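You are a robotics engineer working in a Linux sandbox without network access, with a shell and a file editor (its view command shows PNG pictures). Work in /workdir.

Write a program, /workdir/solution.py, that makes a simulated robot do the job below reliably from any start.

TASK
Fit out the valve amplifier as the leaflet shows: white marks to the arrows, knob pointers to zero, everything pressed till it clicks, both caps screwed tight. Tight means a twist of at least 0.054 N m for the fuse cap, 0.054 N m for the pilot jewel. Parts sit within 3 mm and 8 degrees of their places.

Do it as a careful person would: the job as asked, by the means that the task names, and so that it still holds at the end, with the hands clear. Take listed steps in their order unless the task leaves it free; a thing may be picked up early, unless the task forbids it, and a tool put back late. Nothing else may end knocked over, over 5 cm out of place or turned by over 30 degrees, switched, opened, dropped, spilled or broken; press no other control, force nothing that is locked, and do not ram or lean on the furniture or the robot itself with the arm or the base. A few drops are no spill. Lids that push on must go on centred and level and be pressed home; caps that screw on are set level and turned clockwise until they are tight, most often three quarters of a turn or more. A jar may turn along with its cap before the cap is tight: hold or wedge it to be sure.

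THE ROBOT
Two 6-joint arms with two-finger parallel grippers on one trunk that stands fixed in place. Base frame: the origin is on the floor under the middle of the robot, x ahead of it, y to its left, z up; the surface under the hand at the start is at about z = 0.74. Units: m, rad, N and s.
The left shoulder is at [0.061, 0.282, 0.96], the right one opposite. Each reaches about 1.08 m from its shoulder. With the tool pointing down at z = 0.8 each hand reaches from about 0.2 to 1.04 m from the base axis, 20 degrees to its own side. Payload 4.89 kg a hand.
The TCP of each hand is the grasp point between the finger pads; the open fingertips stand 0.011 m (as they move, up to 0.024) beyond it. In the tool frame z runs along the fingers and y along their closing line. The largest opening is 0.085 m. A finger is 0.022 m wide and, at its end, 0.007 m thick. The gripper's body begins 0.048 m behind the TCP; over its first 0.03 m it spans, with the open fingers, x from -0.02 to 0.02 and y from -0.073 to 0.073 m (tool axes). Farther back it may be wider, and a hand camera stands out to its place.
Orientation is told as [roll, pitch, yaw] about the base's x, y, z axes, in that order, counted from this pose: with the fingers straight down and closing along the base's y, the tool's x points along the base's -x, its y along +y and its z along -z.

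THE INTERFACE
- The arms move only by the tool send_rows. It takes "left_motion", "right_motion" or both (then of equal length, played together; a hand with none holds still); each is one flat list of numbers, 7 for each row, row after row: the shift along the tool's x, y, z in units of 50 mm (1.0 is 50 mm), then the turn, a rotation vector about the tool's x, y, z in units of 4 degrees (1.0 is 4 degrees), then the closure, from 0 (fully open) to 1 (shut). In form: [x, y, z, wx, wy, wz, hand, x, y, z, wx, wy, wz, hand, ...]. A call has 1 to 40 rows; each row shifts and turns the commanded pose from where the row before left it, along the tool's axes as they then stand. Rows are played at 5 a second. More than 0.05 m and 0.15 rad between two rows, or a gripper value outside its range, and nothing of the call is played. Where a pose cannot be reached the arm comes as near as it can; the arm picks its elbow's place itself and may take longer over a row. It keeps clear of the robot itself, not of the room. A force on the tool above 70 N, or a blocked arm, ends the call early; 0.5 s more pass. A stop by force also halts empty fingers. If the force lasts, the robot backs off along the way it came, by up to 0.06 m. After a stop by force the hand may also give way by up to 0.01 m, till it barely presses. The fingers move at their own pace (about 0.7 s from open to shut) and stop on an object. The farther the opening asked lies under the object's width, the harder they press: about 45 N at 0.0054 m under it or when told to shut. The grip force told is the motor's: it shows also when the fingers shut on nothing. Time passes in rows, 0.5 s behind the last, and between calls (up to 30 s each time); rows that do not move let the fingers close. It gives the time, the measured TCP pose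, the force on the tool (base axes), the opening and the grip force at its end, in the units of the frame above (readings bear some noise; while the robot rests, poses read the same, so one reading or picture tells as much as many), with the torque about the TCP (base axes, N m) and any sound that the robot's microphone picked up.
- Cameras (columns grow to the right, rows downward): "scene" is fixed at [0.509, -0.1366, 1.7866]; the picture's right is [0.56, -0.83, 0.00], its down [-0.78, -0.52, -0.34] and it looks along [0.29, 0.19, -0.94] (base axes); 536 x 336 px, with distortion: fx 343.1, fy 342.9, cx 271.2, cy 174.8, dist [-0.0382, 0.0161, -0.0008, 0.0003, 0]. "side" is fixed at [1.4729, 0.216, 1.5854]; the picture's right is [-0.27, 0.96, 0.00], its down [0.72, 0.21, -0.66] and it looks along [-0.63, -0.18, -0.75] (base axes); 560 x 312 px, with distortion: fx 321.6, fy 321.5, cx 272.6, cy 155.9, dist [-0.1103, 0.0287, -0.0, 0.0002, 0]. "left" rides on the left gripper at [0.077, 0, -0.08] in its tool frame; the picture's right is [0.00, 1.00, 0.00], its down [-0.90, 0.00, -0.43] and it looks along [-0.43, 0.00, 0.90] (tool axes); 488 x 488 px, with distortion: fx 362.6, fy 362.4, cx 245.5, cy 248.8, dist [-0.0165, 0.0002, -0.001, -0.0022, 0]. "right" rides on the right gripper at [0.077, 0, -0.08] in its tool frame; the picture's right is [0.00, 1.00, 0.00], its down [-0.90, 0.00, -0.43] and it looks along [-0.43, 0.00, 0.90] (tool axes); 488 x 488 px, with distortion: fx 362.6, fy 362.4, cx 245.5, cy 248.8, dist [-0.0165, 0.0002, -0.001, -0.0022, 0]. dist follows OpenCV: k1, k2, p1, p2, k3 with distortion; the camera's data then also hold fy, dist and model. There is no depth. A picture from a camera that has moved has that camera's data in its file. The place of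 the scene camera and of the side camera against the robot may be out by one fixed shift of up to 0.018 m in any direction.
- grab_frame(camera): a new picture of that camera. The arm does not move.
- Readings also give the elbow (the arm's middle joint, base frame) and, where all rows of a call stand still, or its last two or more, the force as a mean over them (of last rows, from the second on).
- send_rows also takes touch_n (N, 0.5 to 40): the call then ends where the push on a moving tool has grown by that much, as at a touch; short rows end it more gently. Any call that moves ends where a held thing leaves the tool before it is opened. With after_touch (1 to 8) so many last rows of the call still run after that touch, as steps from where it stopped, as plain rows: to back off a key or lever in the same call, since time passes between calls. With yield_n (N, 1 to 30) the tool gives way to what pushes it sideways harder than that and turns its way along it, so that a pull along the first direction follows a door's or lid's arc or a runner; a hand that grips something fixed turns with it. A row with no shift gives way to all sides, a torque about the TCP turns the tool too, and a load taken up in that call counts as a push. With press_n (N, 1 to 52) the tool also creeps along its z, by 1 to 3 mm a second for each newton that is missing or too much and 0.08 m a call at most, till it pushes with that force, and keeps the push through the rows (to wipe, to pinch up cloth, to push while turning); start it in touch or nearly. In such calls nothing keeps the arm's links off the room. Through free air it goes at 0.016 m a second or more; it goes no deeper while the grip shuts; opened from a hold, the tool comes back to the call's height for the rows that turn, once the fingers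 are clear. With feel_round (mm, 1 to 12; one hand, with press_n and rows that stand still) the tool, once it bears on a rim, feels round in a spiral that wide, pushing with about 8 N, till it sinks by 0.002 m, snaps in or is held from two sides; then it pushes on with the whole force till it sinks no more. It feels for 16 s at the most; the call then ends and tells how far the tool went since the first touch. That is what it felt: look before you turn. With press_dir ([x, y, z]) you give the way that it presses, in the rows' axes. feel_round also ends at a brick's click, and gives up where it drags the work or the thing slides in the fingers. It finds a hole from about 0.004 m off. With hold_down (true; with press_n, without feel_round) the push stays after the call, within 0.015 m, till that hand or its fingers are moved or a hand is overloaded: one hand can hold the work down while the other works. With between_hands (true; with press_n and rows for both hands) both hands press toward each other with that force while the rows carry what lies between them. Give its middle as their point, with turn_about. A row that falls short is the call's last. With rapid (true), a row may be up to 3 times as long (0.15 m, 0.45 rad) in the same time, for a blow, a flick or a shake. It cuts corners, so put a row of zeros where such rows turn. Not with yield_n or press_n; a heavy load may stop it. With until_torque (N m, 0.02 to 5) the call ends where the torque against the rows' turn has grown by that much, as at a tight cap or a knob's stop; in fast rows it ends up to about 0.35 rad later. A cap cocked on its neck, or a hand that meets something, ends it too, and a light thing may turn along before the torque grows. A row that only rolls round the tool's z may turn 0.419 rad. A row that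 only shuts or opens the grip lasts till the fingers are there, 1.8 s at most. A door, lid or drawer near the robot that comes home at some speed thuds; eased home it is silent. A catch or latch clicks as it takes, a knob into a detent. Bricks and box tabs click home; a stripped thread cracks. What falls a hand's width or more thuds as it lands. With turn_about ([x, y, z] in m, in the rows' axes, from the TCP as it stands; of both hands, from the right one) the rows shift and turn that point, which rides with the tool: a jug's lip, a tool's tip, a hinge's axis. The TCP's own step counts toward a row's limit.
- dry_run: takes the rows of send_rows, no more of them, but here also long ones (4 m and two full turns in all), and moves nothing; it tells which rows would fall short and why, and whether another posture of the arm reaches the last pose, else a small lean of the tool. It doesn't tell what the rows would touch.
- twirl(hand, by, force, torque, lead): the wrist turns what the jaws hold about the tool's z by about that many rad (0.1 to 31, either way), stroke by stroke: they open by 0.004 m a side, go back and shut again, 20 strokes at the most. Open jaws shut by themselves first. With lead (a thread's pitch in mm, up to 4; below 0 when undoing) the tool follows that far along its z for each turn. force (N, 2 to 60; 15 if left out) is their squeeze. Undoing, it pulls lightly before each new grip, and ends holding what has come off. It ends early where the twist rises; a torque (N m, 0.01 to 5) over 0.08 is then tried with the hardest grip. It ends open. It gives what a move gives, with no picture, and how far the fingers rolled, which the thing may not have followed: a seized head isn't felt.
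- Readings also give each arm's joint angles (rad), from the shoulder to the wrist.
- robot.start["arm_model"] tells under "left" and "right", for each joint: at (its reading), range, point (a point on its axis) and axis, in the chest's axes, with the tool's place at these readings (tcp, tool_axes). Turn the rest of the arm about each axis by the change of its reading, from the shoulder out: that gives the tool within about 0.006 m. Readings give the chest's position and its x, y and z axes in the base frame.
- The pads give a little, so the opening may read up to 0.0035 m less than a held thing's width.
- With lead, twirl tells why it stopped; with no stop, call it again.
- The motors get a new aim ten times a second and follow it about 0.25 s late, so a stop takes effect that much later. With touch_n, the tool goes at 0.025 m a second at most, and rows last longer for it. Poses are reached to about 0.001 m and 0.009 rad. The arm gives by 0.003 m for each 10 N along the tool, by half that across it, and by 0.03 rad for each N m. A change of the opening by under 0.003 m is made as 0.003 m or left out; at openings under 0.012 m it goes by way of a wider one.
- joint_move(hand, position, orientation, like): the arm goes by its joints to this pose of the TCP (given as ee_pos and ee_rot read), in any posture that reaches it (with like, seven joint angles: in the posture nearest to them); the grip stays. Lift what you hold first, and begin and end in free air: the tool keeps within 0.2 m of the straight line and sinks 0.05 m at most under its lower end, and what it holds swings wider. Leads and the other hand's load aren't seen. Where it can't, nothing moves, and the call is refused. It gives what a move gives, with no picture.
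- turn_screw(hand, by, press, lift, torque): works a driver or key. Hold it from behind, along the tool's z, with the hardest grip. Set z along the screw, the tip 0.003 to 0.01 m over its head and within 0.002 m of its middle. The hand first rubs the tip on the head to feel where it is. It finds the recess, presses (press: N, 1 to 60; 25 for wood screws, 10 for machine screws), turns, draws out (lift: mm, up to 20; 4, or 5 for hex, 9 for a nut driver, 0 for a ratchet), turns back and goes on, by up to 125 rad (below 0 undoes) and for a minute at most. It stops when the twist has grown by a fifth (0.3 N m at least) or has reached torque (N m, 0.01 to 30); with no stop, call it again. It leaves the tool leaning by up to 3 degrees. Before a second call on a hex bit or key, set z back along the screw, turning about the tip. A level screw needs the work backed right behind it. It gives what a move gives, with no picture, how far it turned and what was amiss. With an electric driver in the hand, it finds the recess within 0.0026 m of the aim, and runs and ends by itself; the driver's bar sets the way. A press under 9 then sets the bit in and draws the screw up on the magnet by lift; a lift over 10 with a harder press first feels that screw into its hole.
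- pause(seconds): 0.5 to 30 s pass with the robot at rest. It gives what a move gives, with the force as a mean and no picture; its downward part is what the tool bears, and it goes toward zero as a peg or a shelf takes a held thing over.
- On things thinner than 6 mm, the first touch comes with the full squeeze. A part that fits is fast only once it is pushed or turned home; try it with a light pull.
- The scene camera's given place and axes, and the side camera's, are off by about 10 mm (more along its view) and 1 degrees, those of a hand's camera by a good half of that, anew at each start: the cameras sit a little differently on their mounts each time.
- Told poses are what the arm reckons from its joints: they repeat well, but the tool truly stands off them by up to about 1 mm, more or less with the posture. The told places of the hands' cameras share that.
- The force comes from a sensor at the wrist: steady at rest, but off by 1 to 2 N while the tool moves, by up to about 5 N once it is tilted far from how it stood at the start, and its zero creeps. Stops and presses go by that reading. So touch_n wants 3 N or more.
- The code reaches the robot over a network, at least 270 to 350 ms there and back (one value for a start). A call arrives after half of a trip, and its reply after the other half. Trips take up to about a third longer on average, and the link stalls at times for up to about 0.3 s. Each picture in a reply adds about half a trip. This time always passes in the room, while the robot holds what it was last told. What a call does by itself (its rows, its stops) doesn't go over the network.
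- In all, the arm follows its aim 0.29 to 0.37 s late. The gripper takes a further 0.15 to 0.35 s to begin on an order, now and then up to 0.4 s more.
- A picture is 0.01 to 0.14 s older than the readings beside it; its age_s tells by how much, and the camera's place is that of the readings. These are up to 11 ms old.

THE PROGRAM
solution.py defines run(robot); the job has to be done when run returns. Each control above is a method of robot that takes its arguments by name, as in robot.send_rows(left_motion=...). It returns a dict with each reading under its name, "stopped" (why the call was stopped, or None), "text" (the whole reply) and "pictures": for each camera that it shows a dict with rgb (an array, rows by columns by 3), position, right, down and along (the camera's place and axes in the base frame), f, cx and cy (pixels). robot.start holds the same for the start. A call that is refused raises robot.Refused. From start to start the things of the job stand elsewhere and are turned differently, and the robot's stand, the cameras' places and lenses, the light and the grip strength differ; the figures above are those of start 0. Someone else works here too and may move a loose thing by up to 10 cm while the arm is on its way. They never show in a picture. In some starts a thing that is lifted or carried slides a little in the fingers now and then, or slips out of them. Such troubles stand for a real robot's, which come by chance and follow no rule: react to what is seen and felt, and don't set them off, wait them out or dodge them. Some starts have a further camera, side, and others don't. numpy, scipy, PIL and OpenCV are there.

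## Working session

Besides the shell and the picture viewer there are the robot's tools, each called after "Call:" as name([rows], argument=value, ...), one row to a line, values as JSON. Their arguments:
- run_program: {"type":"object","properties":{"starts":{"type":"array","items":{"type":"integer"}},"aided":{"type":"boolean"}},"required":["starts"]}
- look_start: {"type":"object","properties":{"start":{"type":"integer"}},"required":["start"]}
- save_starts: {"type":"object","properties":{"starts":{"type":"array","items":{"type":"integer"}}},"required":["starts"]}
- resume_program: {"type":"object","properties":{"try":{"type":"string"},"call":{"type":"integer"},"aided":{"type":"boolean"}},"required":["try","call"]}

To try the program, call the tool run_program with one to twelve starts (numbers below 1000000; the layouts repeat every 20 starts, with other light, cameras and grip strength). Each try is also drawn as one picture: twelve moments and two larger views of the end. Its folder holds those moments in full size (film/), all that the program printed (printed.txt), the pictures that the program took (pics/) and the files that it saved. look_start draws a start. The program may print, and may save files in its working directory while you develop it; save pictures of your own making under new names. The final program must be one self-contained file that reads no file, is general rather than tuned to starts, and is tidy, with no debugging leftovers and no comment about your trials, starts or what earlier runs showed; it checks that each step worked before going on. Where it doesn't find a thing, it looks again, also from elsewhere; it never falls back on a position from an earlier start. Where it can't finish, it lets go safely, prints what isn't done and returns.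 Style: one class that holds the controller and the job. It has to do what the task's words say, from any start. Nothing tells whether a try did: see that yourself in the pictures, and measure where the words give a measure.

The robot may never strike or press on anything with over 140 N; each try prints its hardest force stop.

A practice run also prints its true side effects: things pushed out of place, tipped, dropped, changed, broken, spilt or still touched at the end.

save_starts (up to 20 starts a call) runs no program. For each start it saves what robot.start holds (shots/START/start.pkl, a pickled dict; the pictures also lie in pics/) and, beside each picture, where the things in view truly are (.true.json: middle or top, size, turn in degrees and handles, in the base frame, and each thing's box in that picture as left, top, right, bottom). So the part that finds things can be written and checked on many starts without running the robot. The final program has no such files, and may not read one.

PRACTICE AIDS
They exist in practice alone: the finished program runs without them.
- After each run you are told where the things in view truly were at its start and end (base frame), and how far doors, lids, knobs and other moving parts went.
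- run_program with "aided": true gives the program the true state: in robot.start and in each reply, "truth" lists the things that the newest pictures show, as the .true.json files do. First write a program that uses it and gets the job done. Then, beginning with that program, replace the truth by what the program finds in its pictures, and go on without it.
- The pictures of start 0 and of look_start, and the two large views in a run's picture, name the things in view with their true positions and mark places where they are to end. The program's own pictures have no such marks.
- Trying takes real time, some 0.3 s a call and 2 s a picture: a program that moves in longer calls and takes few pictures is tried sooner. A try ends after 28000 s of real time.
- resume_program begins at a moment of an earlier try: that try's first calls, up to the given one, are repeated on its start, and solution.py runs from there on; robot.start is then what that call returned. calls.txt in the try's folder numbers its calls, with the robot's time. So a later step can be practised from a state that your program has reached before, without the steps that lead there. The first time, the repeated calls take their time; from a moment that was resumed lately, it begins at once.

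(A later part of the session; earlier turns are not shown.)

```bash
cd /workdir && cat src/e_main.py
```

```text
class Fitter:
    """Works one hand at a time. A step that goes wrong raises RuntimeError and is tried afresh."""

    def __init__(self, robot):
        self.robot = robot
        self.reply = robot.start
        self.arms = robot.start["arm_model"]
        self.chest = 1000 * np.array(robot.start["chest position"]), np.array(robot.start["chest axes"])
        self.hand = None
        self.aim = None
        self.opening = FULL_OPENING
        self.clicked = False
        self.sight = {}       # for each hand: the amplifier's pose, the camera's seat and its colour gains
        self.loose, self.fitted = [], []
        self.stands = []      # the parts as they stood at first
        self.racks = []
        self.earlier = []     # views of the table before the work, without the parts
        self.held = None      # the part in the hand, in the tool frame
        self.home = None      # the same part where it was taken from
        self.trail = None     # where the part that was last handled should be
        self.random = np.random.default_rng(0)

    # ------------------------------------------------------------ readings and plain moves

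    def reading(self, name):
        return np.array(self.reply[f"{self.hand}_{name}"])

    def pose(self):
        axes = Rotation.from_euler("xyz", self.reading("ee_rot")).as_matrix() @ FINGERS_DOWN
        return 1000 * self.reading("ee_pos"), axes

    def width(self):
        return 1000 * float(self.reading("width"))

    def note(self, reply):
        """Take in the robot's reply."""
        before = self.held and middle_of(self.in_hand())
        self.reply = reply
        heard = [line for line in reply["text"].splitlines() if line.startswith("heard")]
        self.clicked |= any(sound in line for line in heard for sound in ("snap", "click"))
        if self.held and self.width() < self.held.width - 3.5:
            lost, self.held, self.aim = self.in_hand(), None, self.pose()
            back = before - middle_of(lost)
            self.trail = middle_of(lost) + unit(back) * min(np.linalg.norm(back) / 2, 100)
            raise RuntimeError(f"the {lost.kind} slipped out of the fingers")

    def play(self, rows, **options):
        closure = float(np.clip(1 - self.opening / FULL_OPENING, 0, 1))
        motion = [float(value) for row in rows for value in (*row, closure)]
        self.note(self.robot.send_rows(**{f"{self.hand}_motion": motion}, **options))
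        return self.reply["stopped"]

    def slide(self, position, axes=None, pace=45.0, turn_pace=8.0, **options):
        """Move in a straight line; tells why the robot stopped short, if it did."""
        start, start_axes = self.aim
        axes = start_axes if axes is None else axes
        first, last = attitude(start_axes), attitude(axes)
        angle = np.hypot(*(last - first)[:2]) + abs(last - first)[2]
        count = int(max(np.linalg.norm(position - start) / pace, angle / turn_pace)) + 1
        way = turning(first, last, np.linspace(0, 1, count + 1))
        rows = [np.r_[(position - start) / count @ now / 50, Rotation.from_matrix(now.T @ then).as_rotvec(degrees=True) / 4]
                for now, then in zip(way, way[1:])]
        self.aim = position, axes
        for done in range(0, count, 40):
            stopped = self.play(rows[done:done + 40], **options)
            if stopped or "out of reach" in self.reply["text"]:
                self.aim = self.pose()
                return stopped or "out of reach"
        return None

    def move(self, position, axes=None, **options):
        """Move through free air, and make up for what the commanded pose has drifted."""
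        axes = self.aim[1] if axes is None else axes
        for _ in range(2):
            stopped = self.slide(position, axes, **options)
            if stopped:
                raise RuntimeError(f"the {self.hand} hand was stopped: {stopped}")
            got, got_axes = self.pose()
            if np.linalg.norm(got - position) < 1.0 and Rotation.from_matrix(got_axes.T @ axes).magnitude() < 0.01:
                return
            self.aim = got, got_axes

    def rise(self, height):
        self.move(self.aim[0] + height * UP, pace=15)

    def set_opening(self, opening):
        self.opening = opening
        self.play([np.zeros(6)])

    def press(self, force, rows=8, **options):
        """Push straight down, whatever the tool's lean."""
        down = [float(value) for value in -UP @ self.aim[1]]
        self.play([np.zeros(6)] * rows, press_n=force, press_dir=down, **options)
        self.aim = self.pose()

    # ------------------------------------------------------------ finding the way

    @property
    def chassis(self):
        return self.sight[self.hand].chassis

    @property
    def board(self):
        return self.chassis[2] - PANEL_HEIGHT

    def reaches(self, position, axes):
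        """Whether the arm gets the tool there, with its wrist clear of the room."""
        origin, chest = self.chest
        wrist = wrist_places(self.arms[self.hand], chest @ (position - origin), chest @ axes)
        return wrist is not None and (self.hand not in self.sight or self.gap(np.c_[origin + wrist @ chest, (70, 70)]) > 0)

    def blocks(self, points):
        """For each point and each fixed block: how far beside it and how far above it the point lies."""
        boxes = [(-2000, 2000, -2000, 2000, -PANEL_HEIGHT - BOARD_THICKNESS), (*BOARD, -PANEL_HEIGHT), (*CHASSIS, 0),
                 (*LEAFLET, 200), *self.racks, *[(*box, TRANSFORMER_TOP) for box in TRANSFORMERS]]
        posts = [(*at, radius, SOCKET_TOP) for radius, places in ((14.5, SOCKETS), (4, SHAFTS), (9, (FUSE_HOLDER, PILOT)))
                 for at in places]
        local = (points[..., None, :3] - self.chassis[:3]) @ turn(UP, self.chassis[3])
        (x, y, z), (x0, x1, y0, y1, top), (px, py, radius, height) = np.moveaxis(local, -1, 0), zip(*boxes), zip(*posts)
        beside = outside(np.maximum(x0 - x, x - x1), np.maximum(y0 - y, y - y1)), np.hypot(x - px, y - py) - radius
        return np.concatenate(beside, -1), z - (top + height)

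    def gap(self, balls, without=None):
        """The least room between these balls (in the last two axes) and all that stands on the table."""
        room = outside(*self.blocks(balls)).min(-1)
        for part in self.loose + self.fitted:
            if part is not without:
                room = np.minimum(room, distance_to(part, balls[..., :3]))
        return (room - balls[..., 3]).min(-1)

    def balls(self, position, axes, width=None):
        """The hand at this pose as balls: with this opening, or else as it is now, with what it holds."""
        balls = hand_balls(width or max(self.width(), self.opening))
        if self.held and not width:
            balls = np.vstack([balls, part_balls(self.held)])
        return placed(balls, position, axes)

    def travel(self, goal, goal_axes):
        """Go there by the shortest way that is in reach and keeps clear: straight, or up, across and down."""
        lifts = np.arange(0, 120, 3)
        if lift := lifts[np.argmax(self.gap(self.balls(self.aim[0] + np.outer(lifts, UP), self.aim[1])) > 0)]:
            self.rise(lift)
        start, start_axes = self.aim
        ways = [[start, start, goal, goal]]
        for height in max(start[2], goal[2]) + np.arange(0, 200, 15):
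            for limit in (max(start[0], goal[0]) - back for back in (0, 40, 80, 130)):
                ways.append([start, *(np.array([min(end[0], limit), end[1], height]) for end in (start, goal)), goal])
        first, last = attitude(start_axes), attitude(goal_axes)
        ends = [(end, self.gap(self.balls(end, axes))) for end, axes in ((start, start_axes), (goal, goal_axes))]
        best = None
        for way in sorted(ways, key=lambda way: np.linalg.norm(np.diff(way, axis=0), axis=1).sum()):
            lengths = np.linalg.norm(np.diff(way, axis=0), axis=1) / 15 + (0, np.linalg.norm(last - first) / 10, 0)
            stages = np.concatenate([leg + np.linspace(0, 1, 2 + int(length)) for leg, length in enumerate(lengths)])
            places = np.column_stack([np.interp(stages, range(4), track) for track in np.transpose(way)])
            turns = np.array(turning(first, last, (stages - 1).clip(0, 1)))
            wanted = np.min([room - 1 + 0.2 * np.linalg.norm(places - end, axis=1) for end, room in ends], 0)
            lack = (np.minimum(wanted, 14) - self.gap(self.balls(places, turns))).max()
            tests = np.searchsorted(stages, (1, 2, 1.33, 1.67))
            if (not best or lack < best[0] - 2) and all(map(self.reaches, places[tests], turns[tests])):
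                best = lack, way
                if lack <= 0:
                    break
        if not best or best[0] > 10:
            raise RuntimeError(f"the {self.hand} hand has no clear way to {goal.round()}")
        for corner, axes in zip(best[1][1:], (start_axes, goal_axes, goal_axes)):
            if np.linalg.norm(corner - self.aim[0]) > 0.1 or not np.allclose(axes, self.aim[1], atol=0.002):
                self.move(corner, axes)

    def within_reach(self, position, yaw):
        """That pose with the fingers down if the hand reaches it, else one further back and leant forward."""
        for back in range(0, 400, 15):
            pose = position - (back, 0, 0), tool_axes(yaw, min(back / 3, 30))
            if self.reaches(*pose):
                return pose
        raise RuntimeError(f"the {self.hand} hand cannot get near {position.round()}")

    def park(self):
        rest = np.array([600, 400 * HANDS[self.hand], TABLE + 280]), tool_axes()
        (self.travel if self.hand in self.sight else self.move)(*rest)

    def use(self, hand):
        if hand != self.hand:
            if self.hand:
                self.park()
            self.hand = hand
            self.aim, self.opening = self.pose(), self.width()

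    # ------------------------------------------------------------ looking

    def look(self):
        picture = self.robot.grab_frame(camera=self.hand)["pictures"][self.hand]
        sight = self.sight.get(self.hand)
        view = remounted(make_view(picture, sight.gain), sight.mount) if sight else make_view(picture)
        hide_fingers(view, *self.pose(), self.width())
        return view

    def rough_chassis(self):
        """Guesses at the amplifier's pose: from the fixed cameras, then from the hand's, high over the table."""
        level, yaws = TABLE + 58, np.arange(-90, 91, 6.0)
        for camera in ("scene", "side"):
            if camera in self.robot.start["pictures"]:
                view = make_view(self.robot.grab_frame(camera=camera)["pictures"][camera])
                yield match_chassis(view, (780, 0, level), 260, yaws)[1]
        for y in (0, 150, -150):
            self.move(*self.within_reach(np.array([740, y, TABLE + 350]), 0))
            yield match_chassis(self.look(), (800, y, level), 160, yaws)[1]

    def find_amplifier(self):
        """Find the amplifier, and from its sockets and dials how this hand's camera sits."""
        side = HANDS[self.hand]
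        for rough in self.rough_chassis():
            self.move(*self.within_reach(on_panel(rough, (-70, 20 * side, 230)), 0))
            views = [self.look()]
            score, chassis = match_chassis(views[0], rough[:3], 70, rough[3] + np.arange(-8, 9, 2.0))
            if score < 0.35:
                continue
            for x, y, yaw, lean in ((-20, 30, 100, 0), (-20, 120, 0, 0), (-20, 30, -100, 0), (-40, -50, 0, 15), (-95, 30, 0, 32)):
                pose = on_panel(chassis, (x, y * side, 122 - lean * 0.7)), tool_axes(yaw * side, lean)
                if self.reaches(*pose):
                    self.move(*pose)
                    views.append(self.look())
            chassis, mount, agreeing = calibrate(views, chassis)
            if agreeing >= 6 * max(len(views), 4):
                gain = white_balance([remounted(view, mount) for view in views], chassis)
                self.sight[self.hand] = Record(chassis=chassis, mount=mount, gain=gain)
                return
        raise RuntimeError("the amplifier was not found")

    def follow_amplifier(self):
        """See whether the board has been pushed; if so, all that stands on it has gone along."""
        views = self.look_round(on_panel(self.chassis, (-40, 0, 0)), 260)
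        chassis, _, agreeing = calibrate(views, self.chassis)
        yaw = chassis[3] - self.chassis[3]
        rotation = turn(UP, yaw)
        shift = (chassis[:3] - rotation @ self.chassis[:3]) * (1, 1, 0)
        if agreeing >= 12 and np.linalg.norm((chassis - self.chassis) * (1, 1, 0, 3)) > 2:
            for sight in self.sight.values():
                sight.chassis = np.r_[rotation @ sight.chassis[:3] + shift, sight.chassis[3] + yaw]
            for parts in (self.loose, self.fitted, self.stands):
                parts[:] = [carried(part, rotation, shift) for part in parts]

    def area(self, x, y):
        return on_panel(self.sight["right"].chassis, (x, y, 30 - PANEL_HEIGHT))

    def survey(self):
        """Look over this hand's half of the table; gives what may be parts that stand there."""
        middle, side = (self.area(x, y * HANDS[self.hand]) for x, y in AREAS)
        self.earlier += self.look_round(middle, 300)
        views, leads = self.look_round(side, 300), []
        self.earlier += views
        for kind, way in HANDLING.items():
            guess = Record(kind=kind, foot=np.r_[side[:2], self.board + way.level], axis=UP, sunk=way.sunk, mark=None)
            count = 16 if way.sunk else 3 + sum(step[0] == kind for step in STEPS)
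            leads += [self.with_mark(part, views) for part in search_part([guess], views, (210, 140), count)]
        return leads

    def take_stock(self, leads):
        """Note the parts and their racks; a doubtful lead gets a closer look first."""
        for part in sorted(leads, key=lambda part: -part.score):
            if part.score > 0.07 and part.kind in self.missing() \
                    and self.gap(np.array([(*(part.foot + 20 * UP), 0)])) > 0.7 * extent(part.kind)[2]:
                if part.score < 0.2:
                    self.use(self.hand_for(part.foot))
                    views = self.look_round(middle_of(part), 180)
                    part = self.with_mark(fit_part(part, views, 1.5 * np.eye(3)), views) if views else part
                if part.score > 0.17:
                    self.loose.append(part)
                    self.stands.append(moved(part))
        for stand in self.stands:
            for view in self.earlier:
                hide_part(view, stand)
            way = HANDLING[stand.kind]
            x, y, _ = (stand.foot - self.chassis[:3]) @ turn(UP, self.chassis[3])
            if half := 22 if way.level else 14 if way.sunk else 0:
                self.racks.append((x - half, x + half, y - 35, y + 35, way.level + way.sunk - PANEL_HEIGHT))

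    def with_mark(self, part, views):
        return moved(part, mark=read_mark(part, views) if part.kind in MARKS else None)
< truncated lines 281-453 >
...are none.

        The more `moves` the part has had, the more it is worth to stand it up rather than lay it down.
        """
        grips, places, count = self.free_grips(part), np.array(self.resting_places(part)), 100000
        if not len(grips.cost) or not len(places):
            return None
        grips = pick(grips, self.random.integers(len(grips.cost), size=count))
        feet, axes = places[self.random.integers(len(places), size=count)].transpose(1, 0, 2)
        flat = axes[:, 2] < 0.5
        tip = self.random.choice((90, -90), count) * flat
        yaw = np.where(flat, wrap(bearing(axes.T) + 90 - tip), self.random.uniform(-140, 140, count))
        lean = wrap(bearing(-(part.axis @ grips.axes).T[::-2]) - tip)
        tools = tool_axes(yaw, lean)
        turns = tools @ grips.axes.transpose(0, 2, 1)
        positions = feet + np.einsum("nij,nj->ni", turns, grips.position - part.foot)
        costs = grips.cost + (170 + 300 * moves) * flat + lean ** 2 / 80 + 0.1 * (abs(yaw) + np.linalg.norm(feet - part.foot, axis=1))
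        if seat.mark is not None:
            hidden = UP if abs(part.axis[2]) < 0.7 else seat.mark
            marks = turns @ (-hidden if part.mark is None else part.mark)
            costs += 0.6 * np.where(flat, 0, abs(wrap(bearing(marks.T) - bearing(seat.mark))))
        order = np.flatnonzero(abs(lean) < 60)
        for batch in np.array_split(order[np.argsort(costs[order])], 150):
            room = self.gap(placed(hand_balls(grips.width[batch] + 8), positions[batch] + 2 * UP, tools[batch]), part)
            ranks = np.argsort(costs[batch] - 6 * room.clip(None, 6))
            for k in batch[ranks[room[ranks] > 0]][:8]:
                ends = (grips.position[k], grips.axes[k]), (positions[k], tools[k])
                way_in = grips.position[k] + np.outer(range(15, 120, 15), way_out(grips.axes[k]))
                if self.gap(placed(hand_balls(grips.opening[k]), way_in, grips.axes[k])).min() > 0 \
                        and all(self.reaches(position + lift * UP, tool) for position, tool in ends for lift in (0, 60)):
                    sunk = HANDLING[part.kind].sunk * (not flat[k])
                    return moved(pick(grips, k), place=moved(part, foot=feet[k], axis=axes[k], mark=None, sunk=sunk, tool=tools[k]))
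        return None

    def check(self, part, slack):
        """The part as the hand's camera now shows it."""
        views = [self.look()]
        fit = self.with_mark(fit_part(part, views, np.diag([slack, slack, 0.3])), views)
        if fit.score < 0.08 or np.linalg.norm(fit.foot - part.foot) > 3 * slack:
            self.forget(part)
            raise RuntimeError(f"the {part.kind} is no longer where it was")
        return moved(fit, mark=part.mark if fit.mark is None else fit.mark)

    def take(self, part, plan):
        """Grip a part as planned and lift it, with a look from over it and one with the fingers round it."""
        back = way_out(plan.axes)
        top = max(part.foot[2], part.foot[2] + extent(part.kind)[1] * part.axis[2])
        above = max(top + 32 - plan.position[2], 35) * back
        self.set_opening(plan.opening)
        self.travel(plan.position + above, plan.axes)
        seen = self.check(part, 2.5)
        position = plan.position + seen.foot - part.foot
        vars(part).update(foot=seen.foot, mark=seen.mark)
        self.move(position + above)
        if self.slide(position, pace=10, touch_n=6) and (self.aim[0] - position) @ back > 3:
            self.forget(part)
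            raise RuntimeError(f"the fingers met something on their way to the {part.kind}")
        self.check(part, 1.5)
        self.forget(part)
        self.set_opening(0)
        if not -4 < self.width() - plan.width < 7:
            raise RuntimeError(f"the fingers did not close on the {part.kind}")
        position, axes = self.pose()
        self.home = moved(part, tool=axes)
        self.held = moved(carried(part, axes.T, -position @ axes), sunk=-99, width=self.width())
        self.held.foot[1] = 0
        self.rise(25)

    def drag(self, part):
        """Press the shut fingers on a part that can't be gripped and draw it into the open; gives its likely pose."""
        self.forget(part)
        top, options = middle_of(part) + extent(part.kind)[2] * UP, []
        for way in heading(np.arange(0, 360, 30)):
            ahead = part_balls(part) + np.pad(np.outer((10, 30, 60), way) + 12 * UP, ((0, 0), (0, 1)))[:, None]
            room = self.gap(ahead).sum() - 5 * way[0] + self.random.normal(scale=2)
            for yaw, lean in product(range(-120, 121, 15), (0, 20, 35, 50)):
                axes = tool_axes(yaw, lean)
                start = top - 6 * way - axes @ (min(lean, 11), 0, FINGERTIP)
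                path = start + np.array([0 * way, 15 * way, 30 * way, 25 * UP]) - 2 * UP
                if (clear := min(self.gap(placed(hand_balls(0), path, axes)).min(), 4)) > -1:
                    options.append((0.1 * lean - room - 4 * clear - 3 * abs(way @ axes[:, 0]), start, axes, way))
        for _, start, axes, way in sorted(options, key=lambda option: option[0]):
            if self.reaches(start, axes) and self.reaches(start + 60 * UP, axes):
                self.set_opening(0)
                self.travel(start + 25 * UP, axes)
                self.slide(start - 4 * UP, pace=2.5, touch_n=3)
                self.slide(self.aim[0] - 2 * UP)
                self.slide(self.aim[0] + 30 * way, pace=4, touch_n=8)
                self.rise(30)
                return moved(part, foot=part.foot + 20 * way)
        raise RuntimeError(f"the {part.kind} lies where the hand can't get at it")

    def inspect(self):
        """See how the part sits in the fingers, as it may have slid or tilted."""
        position, axes = self.pose()
        views = [self.look()]
        part = self.in_hand()
        sight = unit(middle_of(part) - views[0].origin)
        across = np.cross(axes[:, 1], sight)
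        slid = fit_part(part, views, [2 * across, 0.3 * axes[:, 1]])
        tilted = fit_part(part, views, [2 * across, 1.5 * axes[:, 1], 1.5 * sight], 3 * crosswise(part.axis))
        fit = self.with_mark(tilted if MARKS.get(part.kind) is STRIPE and tilted.score > 1.3 * slid.score else slid, views)
        if fit.score > 0.05:
            fit.mark = part.mark if fit.mark is None else fit.mark
            self.held = carried(fit, axes.T, -position @ axes)

    def release(self):
        """Take the push off, open the fingers and draw them up over the part; gives the part as it was left."""
        self.press(1, rows=4)
        part, self.held = self.in_hand(), None
        self.trail = middle_of(part)
        self.set_opening(part.width + 8)
        self.rise(max(part.foot[2] + extent(part.kind)[1] * part.axis[2] + 32 - self.aim[0][2], 30))
        return part

    # ------------------------------------------------------------ fitting a part

    def hover(self, place):
        """Bring the held part just over its place, looking until it hangs true."""
        lifts = np.arange(place.sunk + 7, 120)
        column = np.array([[(*(place.foot + lift * UP), 0)] for lift in lifts])
        lift = lifts[np.argmax(self.gap(column) > 6)] - extent(place.kind)[0]
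        over = moved(place, foot=place.foot + lift * UP)
        self.travel(*self.holding_at(over))
        for _ in range(3):
            self.inspect()
            position, axes = self.holding_at(over)
            change = np.linalg.norm(position - self.aim[0]) + 30 * Rotation.from_matrix(axes.T @ self.aim[1]).magnitude()
            self.move(position, axes)
            if change < 2.5:
                break

    def height_over(self, place):
        return self.in_hand().foot[2] - place.foot[2]

    def lower(self, place):
        """Lower the held part until it touches."""
        self.slide(self.aim[0] - (self.height_over(place) + 3) * UP, pace=2.5, touch_n=3)

    def set_down(self, place):
        """Put the held part by, feeling for the hole if it rests on the rim; gives the part as it was left."""
        for _ in range(3):
            self.hover(place)
            self.lower(place)
            if self.height_over(place) > 4 and place.axis[2] > 0.995:
                self.press(6, feel_round=4)
                self.lower(place)
            if self.height_over(place) < 4 or place.axis[2] < 0.995:
                break
            self.rise(15)
        return moved(self.release(), sunk=place.sunk)

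    def insert(self, seat):
        """Press the held part home: till it clicks or, the fuse, down to the holder's floor."""
        kind = seat.kind

        def home():
            return self.clicked or kind == "fuse" and self.height_over(seat) < 2.5

        for reach in (3, 3, 4, 4):
            self.hover(seat)
            self.clicked = False
            self.lower(seat)
            if self.height_over(seat) > 4.5:
                self.press(HANDLING[kind].push, feel_round=reach)
            for more in (0, 4, 7):
                if not home() and self.height_over(seat) < 9:
                    self.press(HANDLING[kind].push + more)
            if home():
                self.release()
                return
            self.press(1, rows=4)
            self.rise(15)
        raise RuntimeError(f"the {kind} would not go home")

    def screw_on(self, seat):
        """Set the held cap on its thread and turn it until it is tight."""
        for _ in range(4):
            self.hover(seat)
            self.lower(seat)
            self.press(HANDLING[seat.kind].push, feel_round=2)
            if self.height_over(seat) < 6.5:
                break
            self.rise(15)
        else:
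            raise RuntimeError(f"the {seat.kind} would not sit on its thread")
        self.press(3, rows=4)
        self.held, middle = None, self.aim[0]
        for _ in range(24):
            stroke = np.radians(attitude(self.aim[1])[2] - self.chassis[3] + STROKE)
            self.note(self.robot.twirl(hand=self.hand, by=float(stroke), force=15, torque=0.07, lead=1.5))
            self.aim, self.opening = self.pose(), self.width()
            back = np.r_[middle[:2], self.aim[0][2]], tool_axes(self.chassis[3] + STROKE)
            if self.reply["stopped"] and self.tighten(*back):
                self.rise(35)
                return
            self.move(*back)
        raise RuntimeError(f"the {seat.kind} would not tighten")

    def twist(self):
        """The mean torque on the hand about the vertical, in N m."""
        self.note(self.robot.pause(seconds=1))
        return self.reading("torque")[2]

    def tighten(self, position, axes):
        """Turn the cap between the fingers on, a little at a time; tells whether it bore the twist."""
        self.move(position, axes)
        free, opening = self.twist(), self.opening
        self.set_opening(0)
        for _ in range(20):
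            self.slide(self.aim[0], turn(UP, -4) @ self.aim[1], turn_pace=1)
            if tight := self.twist() - free > 2 * TIGHT:
                break
        self.set_opening(opening)
        return tight

    def confirm(self, seat):
        """See that the part stands in its seat with its mark the right way; if not, it counts as loose."""
        views = [self.look()]
        part = self.with_mark(fit_part(seat, views, np.diag([0.7, 0.7, 0.3]), crosswise(UP)), views)
        if part.score < 0.05:
            raise RuntimeError(f"the {seat.kind} is not in its seat")
        if part.mark is not None and abs(wrap(bearing(part.mark) - bearing(seat.mark))) > 4.5:
            self.loose.append(part)
            raise RuntimeError(f"the mark of the {seat.kind} points the wrong way")
        return part

    def fit(self, kind, place, height):
        """One step of the leaflet. A part that lies awkwardly is first put by in a handier way."""
        def seat():
            mark = heading(self.chassis[3] + (ZERO if "knob" in kind else ARROW)) if kind in MARKS else None
            return Record(kind=kind, foot=on_panel(self.chassis, (*place, height)), axis=UP, sunk=0, mark=mark)

        for moves in range(6):
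            part = self.find(seat())
            self.use(self.hand_for(middle_of(part)))
            if plan := self.plan_fitting(part, seat()):
                self.take(part, plan)
                (self.screw_on if kind in CAPS else self.insert)(plan.place)
                self.fitted.append(self.confirm(seat()))
                return
            if not (plan := self.plan_moving(part, seat(), moves)) and abs(part.foot[1] - self.chassis[1]) < 250:
                self.use("left" if self.hand == "right" else "right")
                plan = self.plan_moving(part, seat(), moves)
            if plan:
                self.take(part, plan)
                part = self.examine(self.set_down(plan.place), seat())
            else:
                self.use(self.hand_for(middle_of(part)))
                part = self.examine(self.drag(part), seat())
            if part.score > 0.17:
                self.loose.append(part)
        raise RuntimeError(f"no grip on the {kind} would do")

    def let_go(self):
        """Put back what is held or, failing that, put it down where it is; then draw the hand clear."""
        try:
            if self.held:
                self.set_down(moved(self.home, mark=None))
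        except RuntimeError as setback:
            print(f"Setback: {setback}.")
        if self.held:
            self.slide(self.aim[0] - 200 * UP, pace=4, touch_n=4)
            self.release()
        self.set_opening(max(self.opening, self.width() + 8))
        self.slide(self.aim[0] + 40 * UP, pace=15)

    def persist(self, step):
        """Do a step, and try it afresh after each setback."""
        for setbacks in range(8):
            try:
                if setbacks:
                    self.let_go()
                    self.follow_amplifier()
                return self.fit(*step)
            except RuntimeError as setback:
                print(f"Setback: {setback}.")
        raise RuntimeError("too many setbacks")

    def work(self):
        try:
            for hand in HANDS:
                self.use(hand)
            leads = []
            for hand in ("right", "left"):
                self.use(hand)
                self.find_amplifier()
                leads += self.survey()
            self.take_stock(leads)
            self.trail = self.chassis[:3]
            for step in STEPS:
                self.persist(step)
            print("The amplifier is fitted out.")
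        except (RuntimeError, LookupError, self.robot.Refused) as reason:
            print(f"Stopped: {reason}. Not fitted:", ", ".join(step[0] for step in STEPS[len(self.fitted):]))
        for action in (self.let_go, self.park):
            try:
                action()
            except (RuntimeError, self.robot.Refused) as reason:
                print(f"The hand could not be drawn clear: {reason}.")


def run(robot):
    Fitter(robot).work()
```

```bash
cd /workdir && sed -n 278,458p src/e_main.py
```

```text
    def with_mark(self, part, views):
        return moved(part, mark=read_mark(part, views) if part.kind in MARKS else None)

    def missing(self):
        """The kinds of which not all parts are accounted for."""
        return list(Counter(step[0] for step in STEPS) - Counter(part.kind for part in self.loose + self.fitted))

    def forget(self, part):
        self.loose = [other for other in self.loose if other is not part]
        self.trail = middle_of(part)

    def look_round(self, point, distance):
        """Views of the point from all sides that the hand can get to."""
        views = []
        for yaw, leans in ((0, (25, 35)), *[(yaw, (0, 15, 30)) for yaw in (60, 120, 0, -60, -120)]):
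            poses = [(point - axes @ (CAMERA_AT + (distance + further) * CAMERA_LOOKS), axes)
                     for lean in leans for axes in [turn([0, 1, 0], -lean) @ tool_axes(yaw)] for further in (0, 40, 80)]
            for pose in poses:
                if self.gap(self.balls(*pose, FULL_OPENING)) > 15 and self.reaches(*pose):
                    self.travel(*pose)
                    if self.opening < FULL_OPENING:
                        self.set_opening(FULL_OPENING)
                    views.append(self.look())
                    break
        return views

    def hide_known(self, views, seat):
        """Strike the known parts out of the views; those that have gone from their places are forgotten."""
        for part in self.loose + self.fitted:
            facing = [view for view in views if sample(view.free, project(view, middle_of(part)[None]))[0] > 0.5]
            fit = fit_part(part, facing, np.eye(3)) if len(facing) > 2 else None
            if fit and fit.score < 0.09 and any(part is other for other in self.loose):
                self.loose = [other for other in self.loose if other is not part]
            elif np.linalg.norm((part.foot - seat.foot)[:2]) > 10:
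                for view in views:
                    hide_part(view, fit if fit and fit.score > 0.09 else part)

    def locate(self, kind, views, point, reach, count):
        """The likeliest poses of a part that may lie any way within `reach` of the point."""
        _, high, radius = extent(kind)
        spreads = np.array([(1, 1, 1), (1, 1, 1), (1, 1, 0.1), (1, 1, 0.1), (0.05, 0.05, 1)])
        axes = unit(self.random.normal(size=(count, 3)) * spreads[np.arange(count) % len(spreads)])
        middles = point + np.multiply(reach, self.random.uniform(-1, 1, (count, 3)))
        for batch in np.array_split(middles, 40):
            beside, above = self.blocks(batch)
            batch[:, 2] -= np.where(beside < 0, above, np.inf).min(1)
        middles[:, 2] += abs(axes[:, 2]) * high / 2 + np.hypot(*axes.T[:2]) * radius + self.random.uniform(-14, 18, count)

        def possible(poses):
            room = self.gap(np.c_[poses[:, :3], np.zeros(len(poses))][:, None])
            return (room > 0.6 * radius - 3) & (room < high / 2 + 15)

        return search_fallen(kind, np.hstack([middles, axes]), views, possible)

    def examine(self, part, seat):
        """A close look at a part from all sides: its best pose, upright if that fits about as well."""
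        views = self.look_round(middle_of(part), 200)
        if len(views) < 2:
            return moved(part, score=0)
        self.hide_known(views, seat)
        fits = [fit_freely(part, views), *self.locate(part.kind, views, middle_of(part), 30, 60000)]
        best = max(fits, key=lambda fit: fit.score)
        if abs(best.axis[2]) > 0.85:
            half = extent(part.kind)[1] / 2
            straight = [fit_part(moved(best, foot=middle_of(best) - half * axis, axis=axis), views, 2 * np.eye(3))
                        for axis in (UP, -UP)]
            best = max(zip((1, 1.2, 1.12), [best] + straight), key=lambda pair: pair[0] * pair[1].score)[1]
        return self.with_mark(best, views)

    def search(self, point, seat):
        """Look round the point for all missing parts, however they lie."""
        self.use(self.hand_for(point))
        views = self.look_round(point, 300)
        self.hide_known(views, seat)
        compared = [view for view in views if discount(view, self.earlier)]
        views, enough = (compared, 0.14) if len(compared) > 1 else (views, 0.22)
        for view in views if len(compared) < 2 else ():
            hide(view, on_panel(self.chassis, list(product(CHASSIS[:2], CHASSIS[2:], (0, -PANEL_HEIGHT)))))
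        for kind in self.missing() if len(views) > 1 else ():
            leads = self.locate(kind, views, point, (240, 150, 0), 500000)
            leads += [fit_part(moved(place, kind=kind), views, np.diag([1, 1, 3]))
                      for place in self.stands + [seat] if place.kind == kind]
            leads, found = sorted(leads, key=lambda lead: -lead.score), []
            for lead in leads:
                new = all(np.linalg.norm(middle_of(lead) - middle_of(other)) > 25 for other in found + self.loose)
                if new and lead.score > 0.7 * enough and len(found) < 3 and all(other.score < 0.2 for other in found):
                    part = self.examine(lead, seat)
                    found.append(moved(part, score=np.sqrt(part.score * fit_freely(part, views, 0.5).score)))
            best = max(found, key=lambda part: part.score, default=None)
            if best and best.score > enough:
                self.loose.append(best)
                for view in views:
                    hide_part(view, best)

    def find(self, seat):
        """The nearest loose part for this seat. Missing parts are sought first, from where one was last."""
        if self.trail is not None:
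            for areas in (AREAS, FURTHER_AREAS):
                points = [self.area(x, y * side) for x, y in areas for side in (1, -1)]
                for point in sorted(points, key=lambda point: np.linalg.norm(point - self.trail)):
                    if self.missing():
                        self.search(point, seat)
            self.trail = None
        parts = [part for part in self.loose if part.kind == seat.kind]
        if not parts:
            raise LookupError(f"no {seat.kind} was found")
        return min(parts, key=lambda part: np.linalg.norm(part.foot - seat.foot))

    def hand_for(self, place):
        return "left" if place[1] > self.chassis[1] else "right"

    # ------------------------------------------------------------ taking a part

    def in_hand(self):
        position, axes = self.pose()
        return carried(self.held, axes, position)

    def holding_at(self, place):
        """The tool's pose that has the held part like `place`, its mark included."""
        rotation = turn(swing(place.tool @ self.held.axis, place.axis), 1) @ place.tool
        if self.held.mark is not None and place.mark is not None:
            rotation = turn(UP, bearing(place.mark) - bearing(rotation @ self.held.mark)) @ rotation
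        return place.foot - rotation @ self.held.foot, rotation

    def plan_fitting(self, part, seat):
        """A grip on an upright part with which it can go straight into its seat, or None."""
        way = HANDLING[part.kind]
        if part.axis[2] < 0.995 or (part.mark is None) != (seat.mark is None):
            return None
        change = 0 if part.mark is None else wrap(bearing(seat.mark) - bearing(part.mark))
        options = []
        for lean in way.lean + np.array([0, 5, 10, 20]):
            for yaw in np.arange(-130, 131, 10):
                end_yaw = 0 if part.mark is None else wrap(yaw + change)
                ends = [(part.foot + way.grip * UP, tool_axes(yaw, lean)),
                        (seat.foot + way.grip * UP, tool_axes(end_yaw, lean))]
                room = min(self.gap(self.balls(*ends[0], way.width + 14), part),
                           self.gap(self.balls(*ends[1], way.width + 8), part) + 3)
                if room > 0 and abs(end_yaw) <= 50:
                    options.append((2 * lean + abs(end_yaw) + 0.3 * abs(yaw) + 15 * max(2.5 - room, 0), ends))
        for _, ends in sorted(options, key=lambda option: option[0]):
            if all(self.reaches(position + lift * UP, axes) for position, axes in ends for lift in (0, 55)):
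                return Record(position=ends[0][0], axes=ends[0][1], width=way.width, opening=way.width + 14,
                              place=moved(seat, tool=ends[1][1]))
        return None

    def resting_places(self, part):
        """Where the part could be put by: the nearest free places to stand it, and the nearest to lay it."""
        way, (_, high, radius) = HANDLING[part.kind], extent(part.kind)
        spots = [on_panel(self.chassis, (-155, y, -PANEL_HEIGHT)) for y in range(-350, 351, 50) if y]
        holes = [stand.foot for stand in self.stands
                 if HANDLING[stand.kind].level == way.level and (way.level or stand.kind == part.kind)]

        def free(places, room):
            places = [place for place in places
                      if all(distance_to(other, place + 10 * UP) > room for other in self.loose if other is not part)]
            return sorted(places, key=lambda place: np.linalg.norm(place - part.foot))[:4]

        standing = free(holes, radius) if way.level or way.sunk else free(spots, 50)
        beside = [spot for spot in spots if not standing or self.hand_for(spot) == self.hand_for(standing[0])]
        lying = [(spot + radius * UP - high / 2 * axis, axis) for spot in free(beside, 70)[:2] for axis in heading((125, -125))]
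        return [(foot, UP) for foot in standing] + lying

    def free_grips(self, part):
        """Grips on the part for which the hand has room; the fingertips may just touch what it lies on."""
        batches = []
        for _ in range(150):
            grips = random_grips(part, 500, self.random)
            room = self.gap(placed(hand_balls(grips.opening), grips.position + 2 * UP, grips.axes))
            grips.cost -= 15 * room.clip(None, 3.5)
            batches.append(vars(pick(grips, room > 0)))
        return Record(**{name: np.concatenate([batch[name] for batch in batches]) for name in batches[0]})

    def plan_moving(self, part, seat, moves):
        """A grip, and a place where it leaves the part handier for fitting; None if there are none.

        The more `moves` the part has had, the more it is worth to stand it up rather than lay it down.
        """
        grips, places, count = self.free_grips(part), np.array(self.resting_places(part)), 100000
        if not len(grips.cost) or not len(places):
```

```bash
cd /workdir && cat build.sh devtail.py inject.py ed.py t36.py; cat t33.py
```

```text
#!/bin/bash
cd /workdir; cat src/[a-z]_*.py > sol.py
case "$1" in
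 dev) cat sol.py devtail.py $2 > solution.py;;
 final) cp sol.py solution.py;;
esac


# ======== development wrapper (not part of the final program)
import pickle as _pickle, time as _time, traceback as _tb, builtins as _bi
_LOG=open('log.txt','w')
def _log(*a): _bi.print(*a,file=_LOG); _LOG.flush()
def print(*a): _bi.print(*a); _log('PRINT',*a)
np.set_printoptions(precision=1,suppress=True,linewidth=250)
_REC=[]; _RECF=open('rec.pkl','wb')
class _Proxy:
    def __init__(s,r): s._r=r; s.start=r.start; s.Refused=r.Refused; s.n=0
    def __getattr__(s,name):
        def call(**k):
            assert s.n<1150,'call cap'
            r=getattr(s._r,name)(**k); s.n+=1; _pickle.dump((name,k,r),_RECF); _REC[:]=_REC[-2:]+[(name,k,r)]
            h=_F.hand
            if name=='grab_frame': _log(f'  {s.n} look {k["camera"]}'); return r
            opt={a:b for a,b in k.items() if 'motion' not in a and a not in('press_dir','hand')}
            txt=[l.replace('; the commanded pose is now the measured one','')[:110] for l in r['text'].split('\n') if not l.startswith(('left_','right_','chest','clock','left joints','right joints'))]
            if h+'_ee_pos' in r: _log(f"  {s.n} t={r['clock']:.0f} {h[0]} {name[:5]}{len(k.get(h+'_motion',[]))//7} {opt or ''} p={np.array(r[h+'_ee_pos'])*1000} r={np.degrees(r[h+'_ee_rot'])} F={np.array(r[h+'_wrist_force'])} Tz={r[h+'_torque'][2]} w={r[h+'_width']*1000:.1f} {txt or ''}")
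            return r
        return call
def _d(p):
    if isinstance(p,Record) and hasattr(p,'kind'): return f"<{p.kind} {p.foot} ax{p.axis*100} m{'-' if p.mark is None else round(float(bearing(p.mark)),1)} s{getattr(p,'score',0):.2f}>"
    return '' if isinstance(p,(list,dict,Record)) else str(p).replace('\n','')
def _true(p):
    T=[r['truth'] for n,k,r in _REC[-3:] if n=='grab_frame' and 'truth' in r]
    if not T: return ''
    lo,hi,_=extent(p.kind); c=p.foot+p.axis*(lo+hi)/2
    t=min(T[-1],key=lambda t:np.linalg.norm(np.array(t['centre'])*1000-c)+99*(p.kind.split()[-1][:4] not in t['name']),default=None)
    return f"TRUE {t['name'][:9]} d{np.array(t['centre'])*1000-c} mark {wrap(t['yaw']+(240 if 'knob' in p.kind else 270))} tilt {t['tilt']}" if t else ''
_cal=calibrate; _CAL=[0]
def calibrate(*a): _CAL[0]=_cal(*a); return _CAL[0]
def _wrap(name):
    f=getattr(Fitter,name)
    def g(self,*a,**k):
        t=_time.process_time()
        if name not in('inspect','check','travel','locate','plan_fitting'): _log(name.upper(),*map(_d,a))
        r=f(self,*a,**k)
        if name=='inspect': p=self.in_hand(); _log('INSPECT',_d(p),'tool',self.held.foot,_true(p))
        if name=='confirm': _log('CONFIRMED',_d(r),r.foot-a[0].foot,_true(r))
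        if name in('check','examine'): _log(name.upper()+'ED',_d(r),_true(r))
        if name=='locate': [_log('   lead',_d(p),_true(p)) for p in r[:3]]
        if name=='follow_amplifier': _log('   chassis',self.chassis,_CAL[0][0],_CAL[0][2])
        if name=='search': _log('   missing',self.missing(),'last',*map(_d,self.loose[-1:]))
        if name.startswith('plan') and r and (name=='plan_moving'): _log('   plan',r.position,attitude(r.axes),'w%.0f'%r.width,_d(r.place),attitude(r.place.tool))
        if name.startswith('plan') and not r: _log('   no plan')
        if name=='take_stock': [_log('   loose',_d(p)) for p in self.loose]
        if name=='find_amplifier': _log('   ',self.chassis.round(2).tolist(),self.sight[self.hand].mount,self.sight[self.hand].gain)
        if _time.process_time()-t>3 and name!='fit': _log(f'   ({name} cpu {_time.process_time()-t:.0f})')
        return r
    setattr(Fitter,name,g)
for _n in ('fit','take','inspect','check','survey','drag','take_stock','find_amplifier','hover','release','let_go','travel','set_down','confirm','tighten','search','examine','locate','plan_moving','plan_fitting','follow_amplifier'):
    if hasattr(Fitter,_n): _wrap(_n)
def run(robot):
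    global _F
    _pickle.dump(robot.start,_RECF); _F=Fitter(_Proxy(robot))
    try: _F.work()
    except Exception: _log(_tb.format_exc()); _bi.print(_tb.format_exc()[-600:])
    finally:
        import resource; _log('cpu',_time.process_time(),'MB',resource.getrusage(0).ru_maxrss//1000); _RECF.close()

# ---- dev: let go of chosen parts on their way
_ARMED=[None]
def _seed(F): return int(abs(np.sum(F.robot.start['pictures']['scene']['rgb'],dtype=np.int64)))
_play=Fitter.play
def _play2(self,rows,**o):
    if _ARMED[0] is not None and self.held and not o:
        c=np.cumsum([50*np.linalg.norm(r[:3]) for r in rows])
        if c[-1]<_ARMED[0]: _ARMED[0]-=c[-1]
        else:
            k=int(np.argmax(c>=_ARMED[0])); _ARMED[0]=None; _log('INJECT',k,len(rows))
            rows=list(rows[:k+4]); rows+=[np.zeros(6)]*(k+7-len(rows)); op=1-(self.held.width+7)/85
            motion=[float(v) for i,row in enumerate(rows) for v in (*row,op if k<=i else 1.0)]
            self.robot.send_rows(**{f'{self.hand}_motion':motion})
            r=self.robot.send_rows(**{f'{self.hand}_motion':[0.]*6+[1.]}); self.note(r); return r['stopped']
    return _play(self,rows,**o)
Fitter.play=_play2
_persist=Fitter.persist; _RNG=[]
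def _persist2(F,step):
    if not _RNG: _RNG.append(np.random.default_rng(_seed(F))); _RNG.append(set(_RNG[0].choice(20,_NDROPS,replace=False))); _RNG.append(0)
    rng,drops,i=_RNG; _RNG[2]+=1
    _ARMED[0]=(rng.uniform(10,100) if rng.random()<0.6 else rng.uniform(100,330)) if i in drops else None
    return _persist(F,step)
Fitter.persist=_persist2
_NDROPS=4
def sub(f,a,b,n=1):
    f=f if '.' in f else [p for p in __import__('glob').glob('src/*.py') if p[4]==f][0]
    s=open(f).read(); assert s.count(a)>=1,(f,a); open(f,'w').write(s.replace(a,b) if n==0 else s.replace(a,b,n))
def between(f,a,b,new):
    f=f if '.' in f else [p for p in __import__('glob').glob('src/*.py') if p[4]==f][0]
    s=open(f).read(); i=s.index(a); j=s.index(b,i); open(f,'w').write(s[:i]+new+s[j:])
from ff import *
d=load(33); F=d.F; F.hand='left'; F.fitted=[Record(kind=k,foot=on_panel(F.chassis,(*p,h)),axis=UP,sunk=0,mark=None) for k,p,h in STEPS[:13]]
F.loose=[moved(q) for q in F.stands if q.kind in CAPS]; base=F.loose
print(F.board)
for kind,dz in (('fuse',3),('fuse',2.2),('fuse',3.8),('bulb',5)):
  for ax in (55,125):
    a=heading(float(ax)); p=Record(kind=kind,foot=np.array([682,170,F.board+dz])-15*a,axis=a,sunk=0,mark=None); F.loose=base+[p]
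    t=time.time(); g=F.free_grips(p); along=np.degrees(np.arcsin(-g.axes[:,:,2]@a)); ok=along>30
    r=F.plan_moving(p,Record(mark=None),1)
    print(kind,dz,ax,len(g.cost),ok.sum(),g.cost[ok].min(initial=99).round(),g.cost.min().round(),'stand' if r.place.axis[2]>.9 else 'flat',attitude(r.axes),attitude(r.place.tool),round(time.time()-t))
# true in-hand movement between grip and first inspect, for upright takes
import re,glob,numpy as np,collections
from sol import *
np.set_printoptions(precision=1,suppress=True)
def vec(s): return np.array(s.split(),float)
out=collections.defaultdict(list)
for f in sorted(glob.glob('runs/01[89]_*/log.txt')+glob.glob('runs/02[13]_*/log.txt')):
    pose=None; chk=None; grip=None; k=0
    for l in open(f):
        m=re.search(r'^\s+(\d+) t=.*p=\[([^\]]+)\] r=\[([^\]]+)\]',l)
        if m:
            n=int(m[1]); pose=vec(m[2]),Rotation.from_euler('xyz',vec(m[3]),degrees=True).as_matrix()@FINGERS_DOWN
            if chk is not None and grip is None: grip=pose
        m=re.search(r'^(CHECKED|INSPECT) <([a-z ]+) \[([^\]]+)\] ax\[([^\]]+)\] m\S+ s([\d.]+)>.*d\[([^\]]+)\] mark \S+ tilt (\d+)',l)
        if not m: continue
        lo,hi,_=extent(m[2]); c=vec(m[3])+vec(m[4])/100*(lo+hi)/2; t=c+vec(m[6])
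        if m[1]=='CHECKED': chk=(c,t,vec(m[4])[2]); grip=None; k=0
        elif chk and chk[2]>99.9 and k==0 and np.linalg.norm(vec(m[6]))<20:
            k=1; loc=lambda p,q:(p-q[0])@q[1]
            true=(loc(t,pose)-loc(chk[1],grip))@pose[1].T; est=(loc(c,pose)-loc(chk[0],grip))@pose[1].T
            out[m[2].split()[-1] if m[2]!='preamp valve' else 'preamp'].append((true,est,int(m[7]),float(m[5]),f[5:-8],n+1))
for k,v in out.items():
    T=np.array([x[0] for x in v]);E=np.array([x[1] for x in v]); still=np.linalg.norm(T,axis=1)<2
    print(k,len(v),'still: err mean',(E-T)[still].mean(0),'sd',(E-T)[still].std(0),'max',abs(E-T)[still].max(0))
    for x in v:
        if np.linalg.norm(x[0])>=2 or np.linalg.norm(x[1]-x[0])>3 or 4<x[2]<170: print('    ',*x)
```

```bash
cd /workdir && cat ff.py rv.py; cat t35.py; ls runs | tail -30; du -sh runs; df -h . | tail -1; OMP_NUM_THREADS=1 python t33.py | cut -c1-170 | head -70
```

```text
from rv import *
import sys,time
def load(i):
    d=pickle.load(open(f'fall/{i}.pkl','rb'))
    for v in d.views: v.image=np.float32(v.image); v.free=np.float32(v.free); v.maps={}; v.stale=None
    st=pickle.load(open('shots/1/start.pkl','rb'))
    F=Fitter(Record(start=st)); F.hand=d.hand; F.sight={h:Record(chassis=d.chassis) for h in HANDS}
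    F.loose=[Record(kind=k,foot=np.array(f,float),axis=UP,sunk=HANDLING[k].sunk,mark=None) for k,*f in TRUE]
    F.stands=[moved(p,foot=p.foot+(0,0,d.chassis[2]-797.6)) for p in F.loose]
    for stand in F.stands:
        way = HANDLING[stand.kind]; x, y, _ = (stand.foot - F.chassis[:3]) @ turn(UP, F.chassis[3])
        if half := 22 if way.level else 14 if way.sunk else 0: F.racks.append((x - half, x + half, y - 35, y + 35, way.level + way.sunk - PANEL_HEIGHT))
    F.loose=d.loose; F.fitted=d.fitted; d.F=F
    return d
# views from rec.pkl of dev runs
from dv import *
@functools.lru_cache(1)
def rec(run,s):
    f=open(f'runs/{run}_start{s}/rec.pkl','rb'); st=pickle.load(f); R=[]
    if isinstance(st,tuple): return st
    try:
        while True: R.append(pickle.load(f))
    except Exception: return st,R
def sights(run,s):
    import re
    out=[]
    for l in open(f'runs/{run}_start{s}/log.txt'):
        m=re.match(r'\s+\[([-\d\., ]+)\] \[([-\d\. ]+)\] \[([-\d\. ]+)\]',l)
        if m: out.append(Record(chassis=np.array(m[1].split(','),float),mount=np.array(m[2].split(),float),gain=np.array(m[3].split(),float)))
    return out
@functools.lru_cache(40)
def calib(run,s):
    import os
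    f=f'runs/{run}_start{s}/sight.pkl'
    if os.path.exists(f): return pickle.load(open(f,'rb'))
    st,R=rec(run,s); out={}
    # numbers of the looks in FIND_AMPLIFIER
    cur=None; groups=[]
    for l in open(f'runs/{run}_start{s}/log.txt'):
        if l.startswith('FIND_AMP'): cur=[]; groups.append(cur)
        elif l.startswith(('SURVEY','FIT')): cur=None
        elif cur is not None and (' look left' in l or ' look right' in l): cur.append(int(l.split()[0]))
    for g,sg in zip(groups,sights(run,s)):
        vs=[rview(run,s,n,raw=True) for n in g]; h=vs[0].hand
        ch,mount,_=calibrate(vs,sg.chassis)
        out[h]=Record(chassis=ch,mount=mount,gain=white_balance([remounted(v,mount) for v in vs],ch))
    pickle.dump(out,open(f,'wb')); return out
def rview(run,s,n,raw=False):
    st,R=rec(run,s)
    while R[n-1][0]!='grab_frame': n-=1
    name,k,r=R[n-1]; h=k['camera']
    state=next(x[2] for x in R[:n][::-1]+[(0,0,st)] if h+'_ee_pos' in x[2])
    if raw: v=make_view(r['pictures'][h])
    else: sg=calib(run,s)[h]; v=remounted(make_view(r['pictures'][h],sg.gain),sg.mount)
    v.hand=h; v.truth=r.get('truth',[])
    v.tcp=1000*np.array(state[h+'_ee_pos']); v.tool=Rotation.from_euler('xyz',state[h+'_ee_rot']).as_matrix()@FINGERS_DOWN; v.width=1000*state[h+'_width']
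    hide_fingers(v,v.tcp,v.tool,v.width); return v
import re,glob,numpy as np
from sol import *
np.set_printoptions(precision=1,suppress=True)
def vec(s): return np.array(s.split(),float)
for f in sorted(glob.glob('runs/02[13]_*/log.txt')):
    L=open(f).read().split('\n'); plan=None
    for i,l in enumerate(L):
        m=re.search(r'plan \[([^\]]+)\] \[([^\]]+)\] w(\d+) <([a-z ]+)',l)
        if m: plan=m
        if "'touch_n': 6" in l and plan:
            m=re.search(r'p=\[([^\]]+)\] r=\[([^\]]+)\]',l); p=vec(m[1]); ax=Rotation.from_euler('xyz',vec(m[2]),degrees=True).as_matrix()@FINGERS_DOWN
            w=float(re.search(r'w=([\d.]+)',l)[1]); b=placed(hand_balls(w),p,ax); b0=placed(hand_balls(w),vec(plan[1]),ax)
            if 'stopped' in l or plan[4] in('fuse ','bulb '): print(f[9:-8],l.split()[0],plan[4][:6],'lean',int(np.hypot(*vec(plan[2])[:2])),'dz %.1f'%(p-vec(plan[1]))[2],'low %.1f planned %.1f'%((b[:,2]-b[:,3]).min(),(b0[:,2]-b0[:,3]).min()),'STOP' if 'stopped' in l else '','MET' if 'met some' in L[i+1] else '')
            plan=None
018_start4
018_start5
018_start6
018_start7
019_start0
019_start1
019_start10
019_start3
019_start4
019_start5
019_start8
019_start9
020_start3
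021_start200
021_start201
021_start202
021_start203
021_start204
021_start205
021_start206
021_start207
022_start207
023_start0
023_start10
023_start11
023_start12
023_start20
023_start4
023_start5
023_start8
11G	runs
/dev/vda        252G   14G   68G  17% /
valve 66 still: err mean [-0.2  0.3 -0.5] sd [0.6 0.4 0.5] max [1.9 0.9 1.8]
     [0.3 1.8 0.8] [0.3 1.9 0. ] 0 0.32 018_start5 101
     [-2.3  0.6  0.3] [-0.   1.8 -1.2] 0 0.31 018_start5 193
rectifier 30 still: err mean [-0.2  0.3 -0.2] sd [0.6 0.4 0.4] max [2.  1.3 1.2]
transformer 29 still: err mean [-0.   0.2 -0.2] sd [0.5 0.5 0.4] max [0.9 1.4 0.8]
     [0.5 2.4 0. ] [-0.1  1.6  0.3] 0 0.41 018_start5 310
     [ 0.6 -2.   0.5] [ 0.3 -1.1  0.2] 0 0.39 021_start202 195
can 56 still: err mean [-0.2  0.3 -0.3] sd [0.4 0.5 0.4] max [1.6 1.3 1.2]
preamp 81 still: err mean [-0.3  0.1  0.3] sd [0.6 0.4 0.5] max [1.8 1.  1.9]
     [ 0.  -1.8 -1. ] [-1.  -0.7 -0.1] 0 0.3 019_start0 625
     [ 0.7 -2.5 -0.3] [ 0.7 -1.4  0.1] 0 0.28 021_start205 302
shield 78 still: err mean [-0.1  0.2 -0.4] sd [0.5 0.4 0.3] max [1.8 1.2 1.1]
     [ 0.1 -2.   0.2] [ 0.1 -1.   0.2] 0 0.53 018_start0 379
     [-1.6 -0.5  1.6] [ 0.4 -0.1  0.4] 0 0.54 018_start2 321
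     [ 0.1 -1.8  1.1] [ 0.2 -1.   0.4] 0 0.56 018_start3 440
     [ 0.3 -0.9 -3.3] [-2.9 -0.4 -2.9] 1 0.54 021_start200 375
     [ 0.2 -1.6 -4. ] [-2.7 -0.9 -2.5] 1 0.39 021_start204 351
bulb 26 still: err mean [ 0.4  0.1 -0. ] sd [0.5 0.5 0.4] max [1.3 1.3 0.9]
fuse 23 still: err mean [-1.7  0.4 -1. ] sd [1.3 0.5 1. ] max [3.5 1.8 3.6]
     [ 0.1 -0.8  0.3] [-2.5 -0.2 -1.7] 0 0.23 018_start3 530
     [ 0.6  0.2 -0.1] [-2.3  0.2 -1.7] 0 0.21 019_start3 520
     [ 0.3 -0.6 -0.2] [-2.5 -0.5 -1.8] 1 0.17 019_start9 606
     [1.  1.  0.5] [-2.1  0.4 -1.3] 0 0.16 021_start200 419
     [ 0.6 -1.2 -0.7] [-2.9 -0.3 -1.8] 0 0.14 021_start201 430
     [ 0.6 -0.7  0.2] [-2.4 -0.1 -1.7] 1 0.23 021_start202 617
     [-0.5  0.4  0.3] [-2.6  0.9 -1.8] 0 0.15 021_start203 597
     [ 0.5 -1.5  0.6] [-2.1  0.3 -1.5] 1 0.13 021_start206 434
     [ 0.5 -0.7  0.4] [-2.3 -0.2 -1.8] 0 0.15 021_start207 428
     [ 0.6  0.3 -0.6] [-2.8  0.4 -1.7] 1 0.21 023_start10 695
     [-0.4  0.4  0.3] [-3.2  0.2 -3.3] 179 0.59 023_start12 903
jewel 23 still: err mean [-0.3  0.4  0.2] sd [0.5 0.5 0.4] max [1.3 1.6 1.1]
     [ 0.9 -0.1 -3.4] [-1.1 -0.5 -0.6] 0 0.22 018_start3 595
cap 20 still: err mean [-0.2  0.3 -0.3] sd [0.5 0.4 0.3] max [0.9 0.9 1. ]
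     [ 0.4 -1.9  2.4] [ 1.3 -0.8  1.1] 0 0.43 021_start202 688
     [0.8 0.6 2.5] [1.7 0.3 1.1] 0 0.43 021_start204 463
knob 34 still: err mean [ 0.   0.4 -0.1] sd [0.5 0.5 0.4] max [1.2 1.5 0.9]
     [-0.7 -0.8  1.8] [ 0.6 -0.7  1.1] 0 0.19 021_start206 545
```

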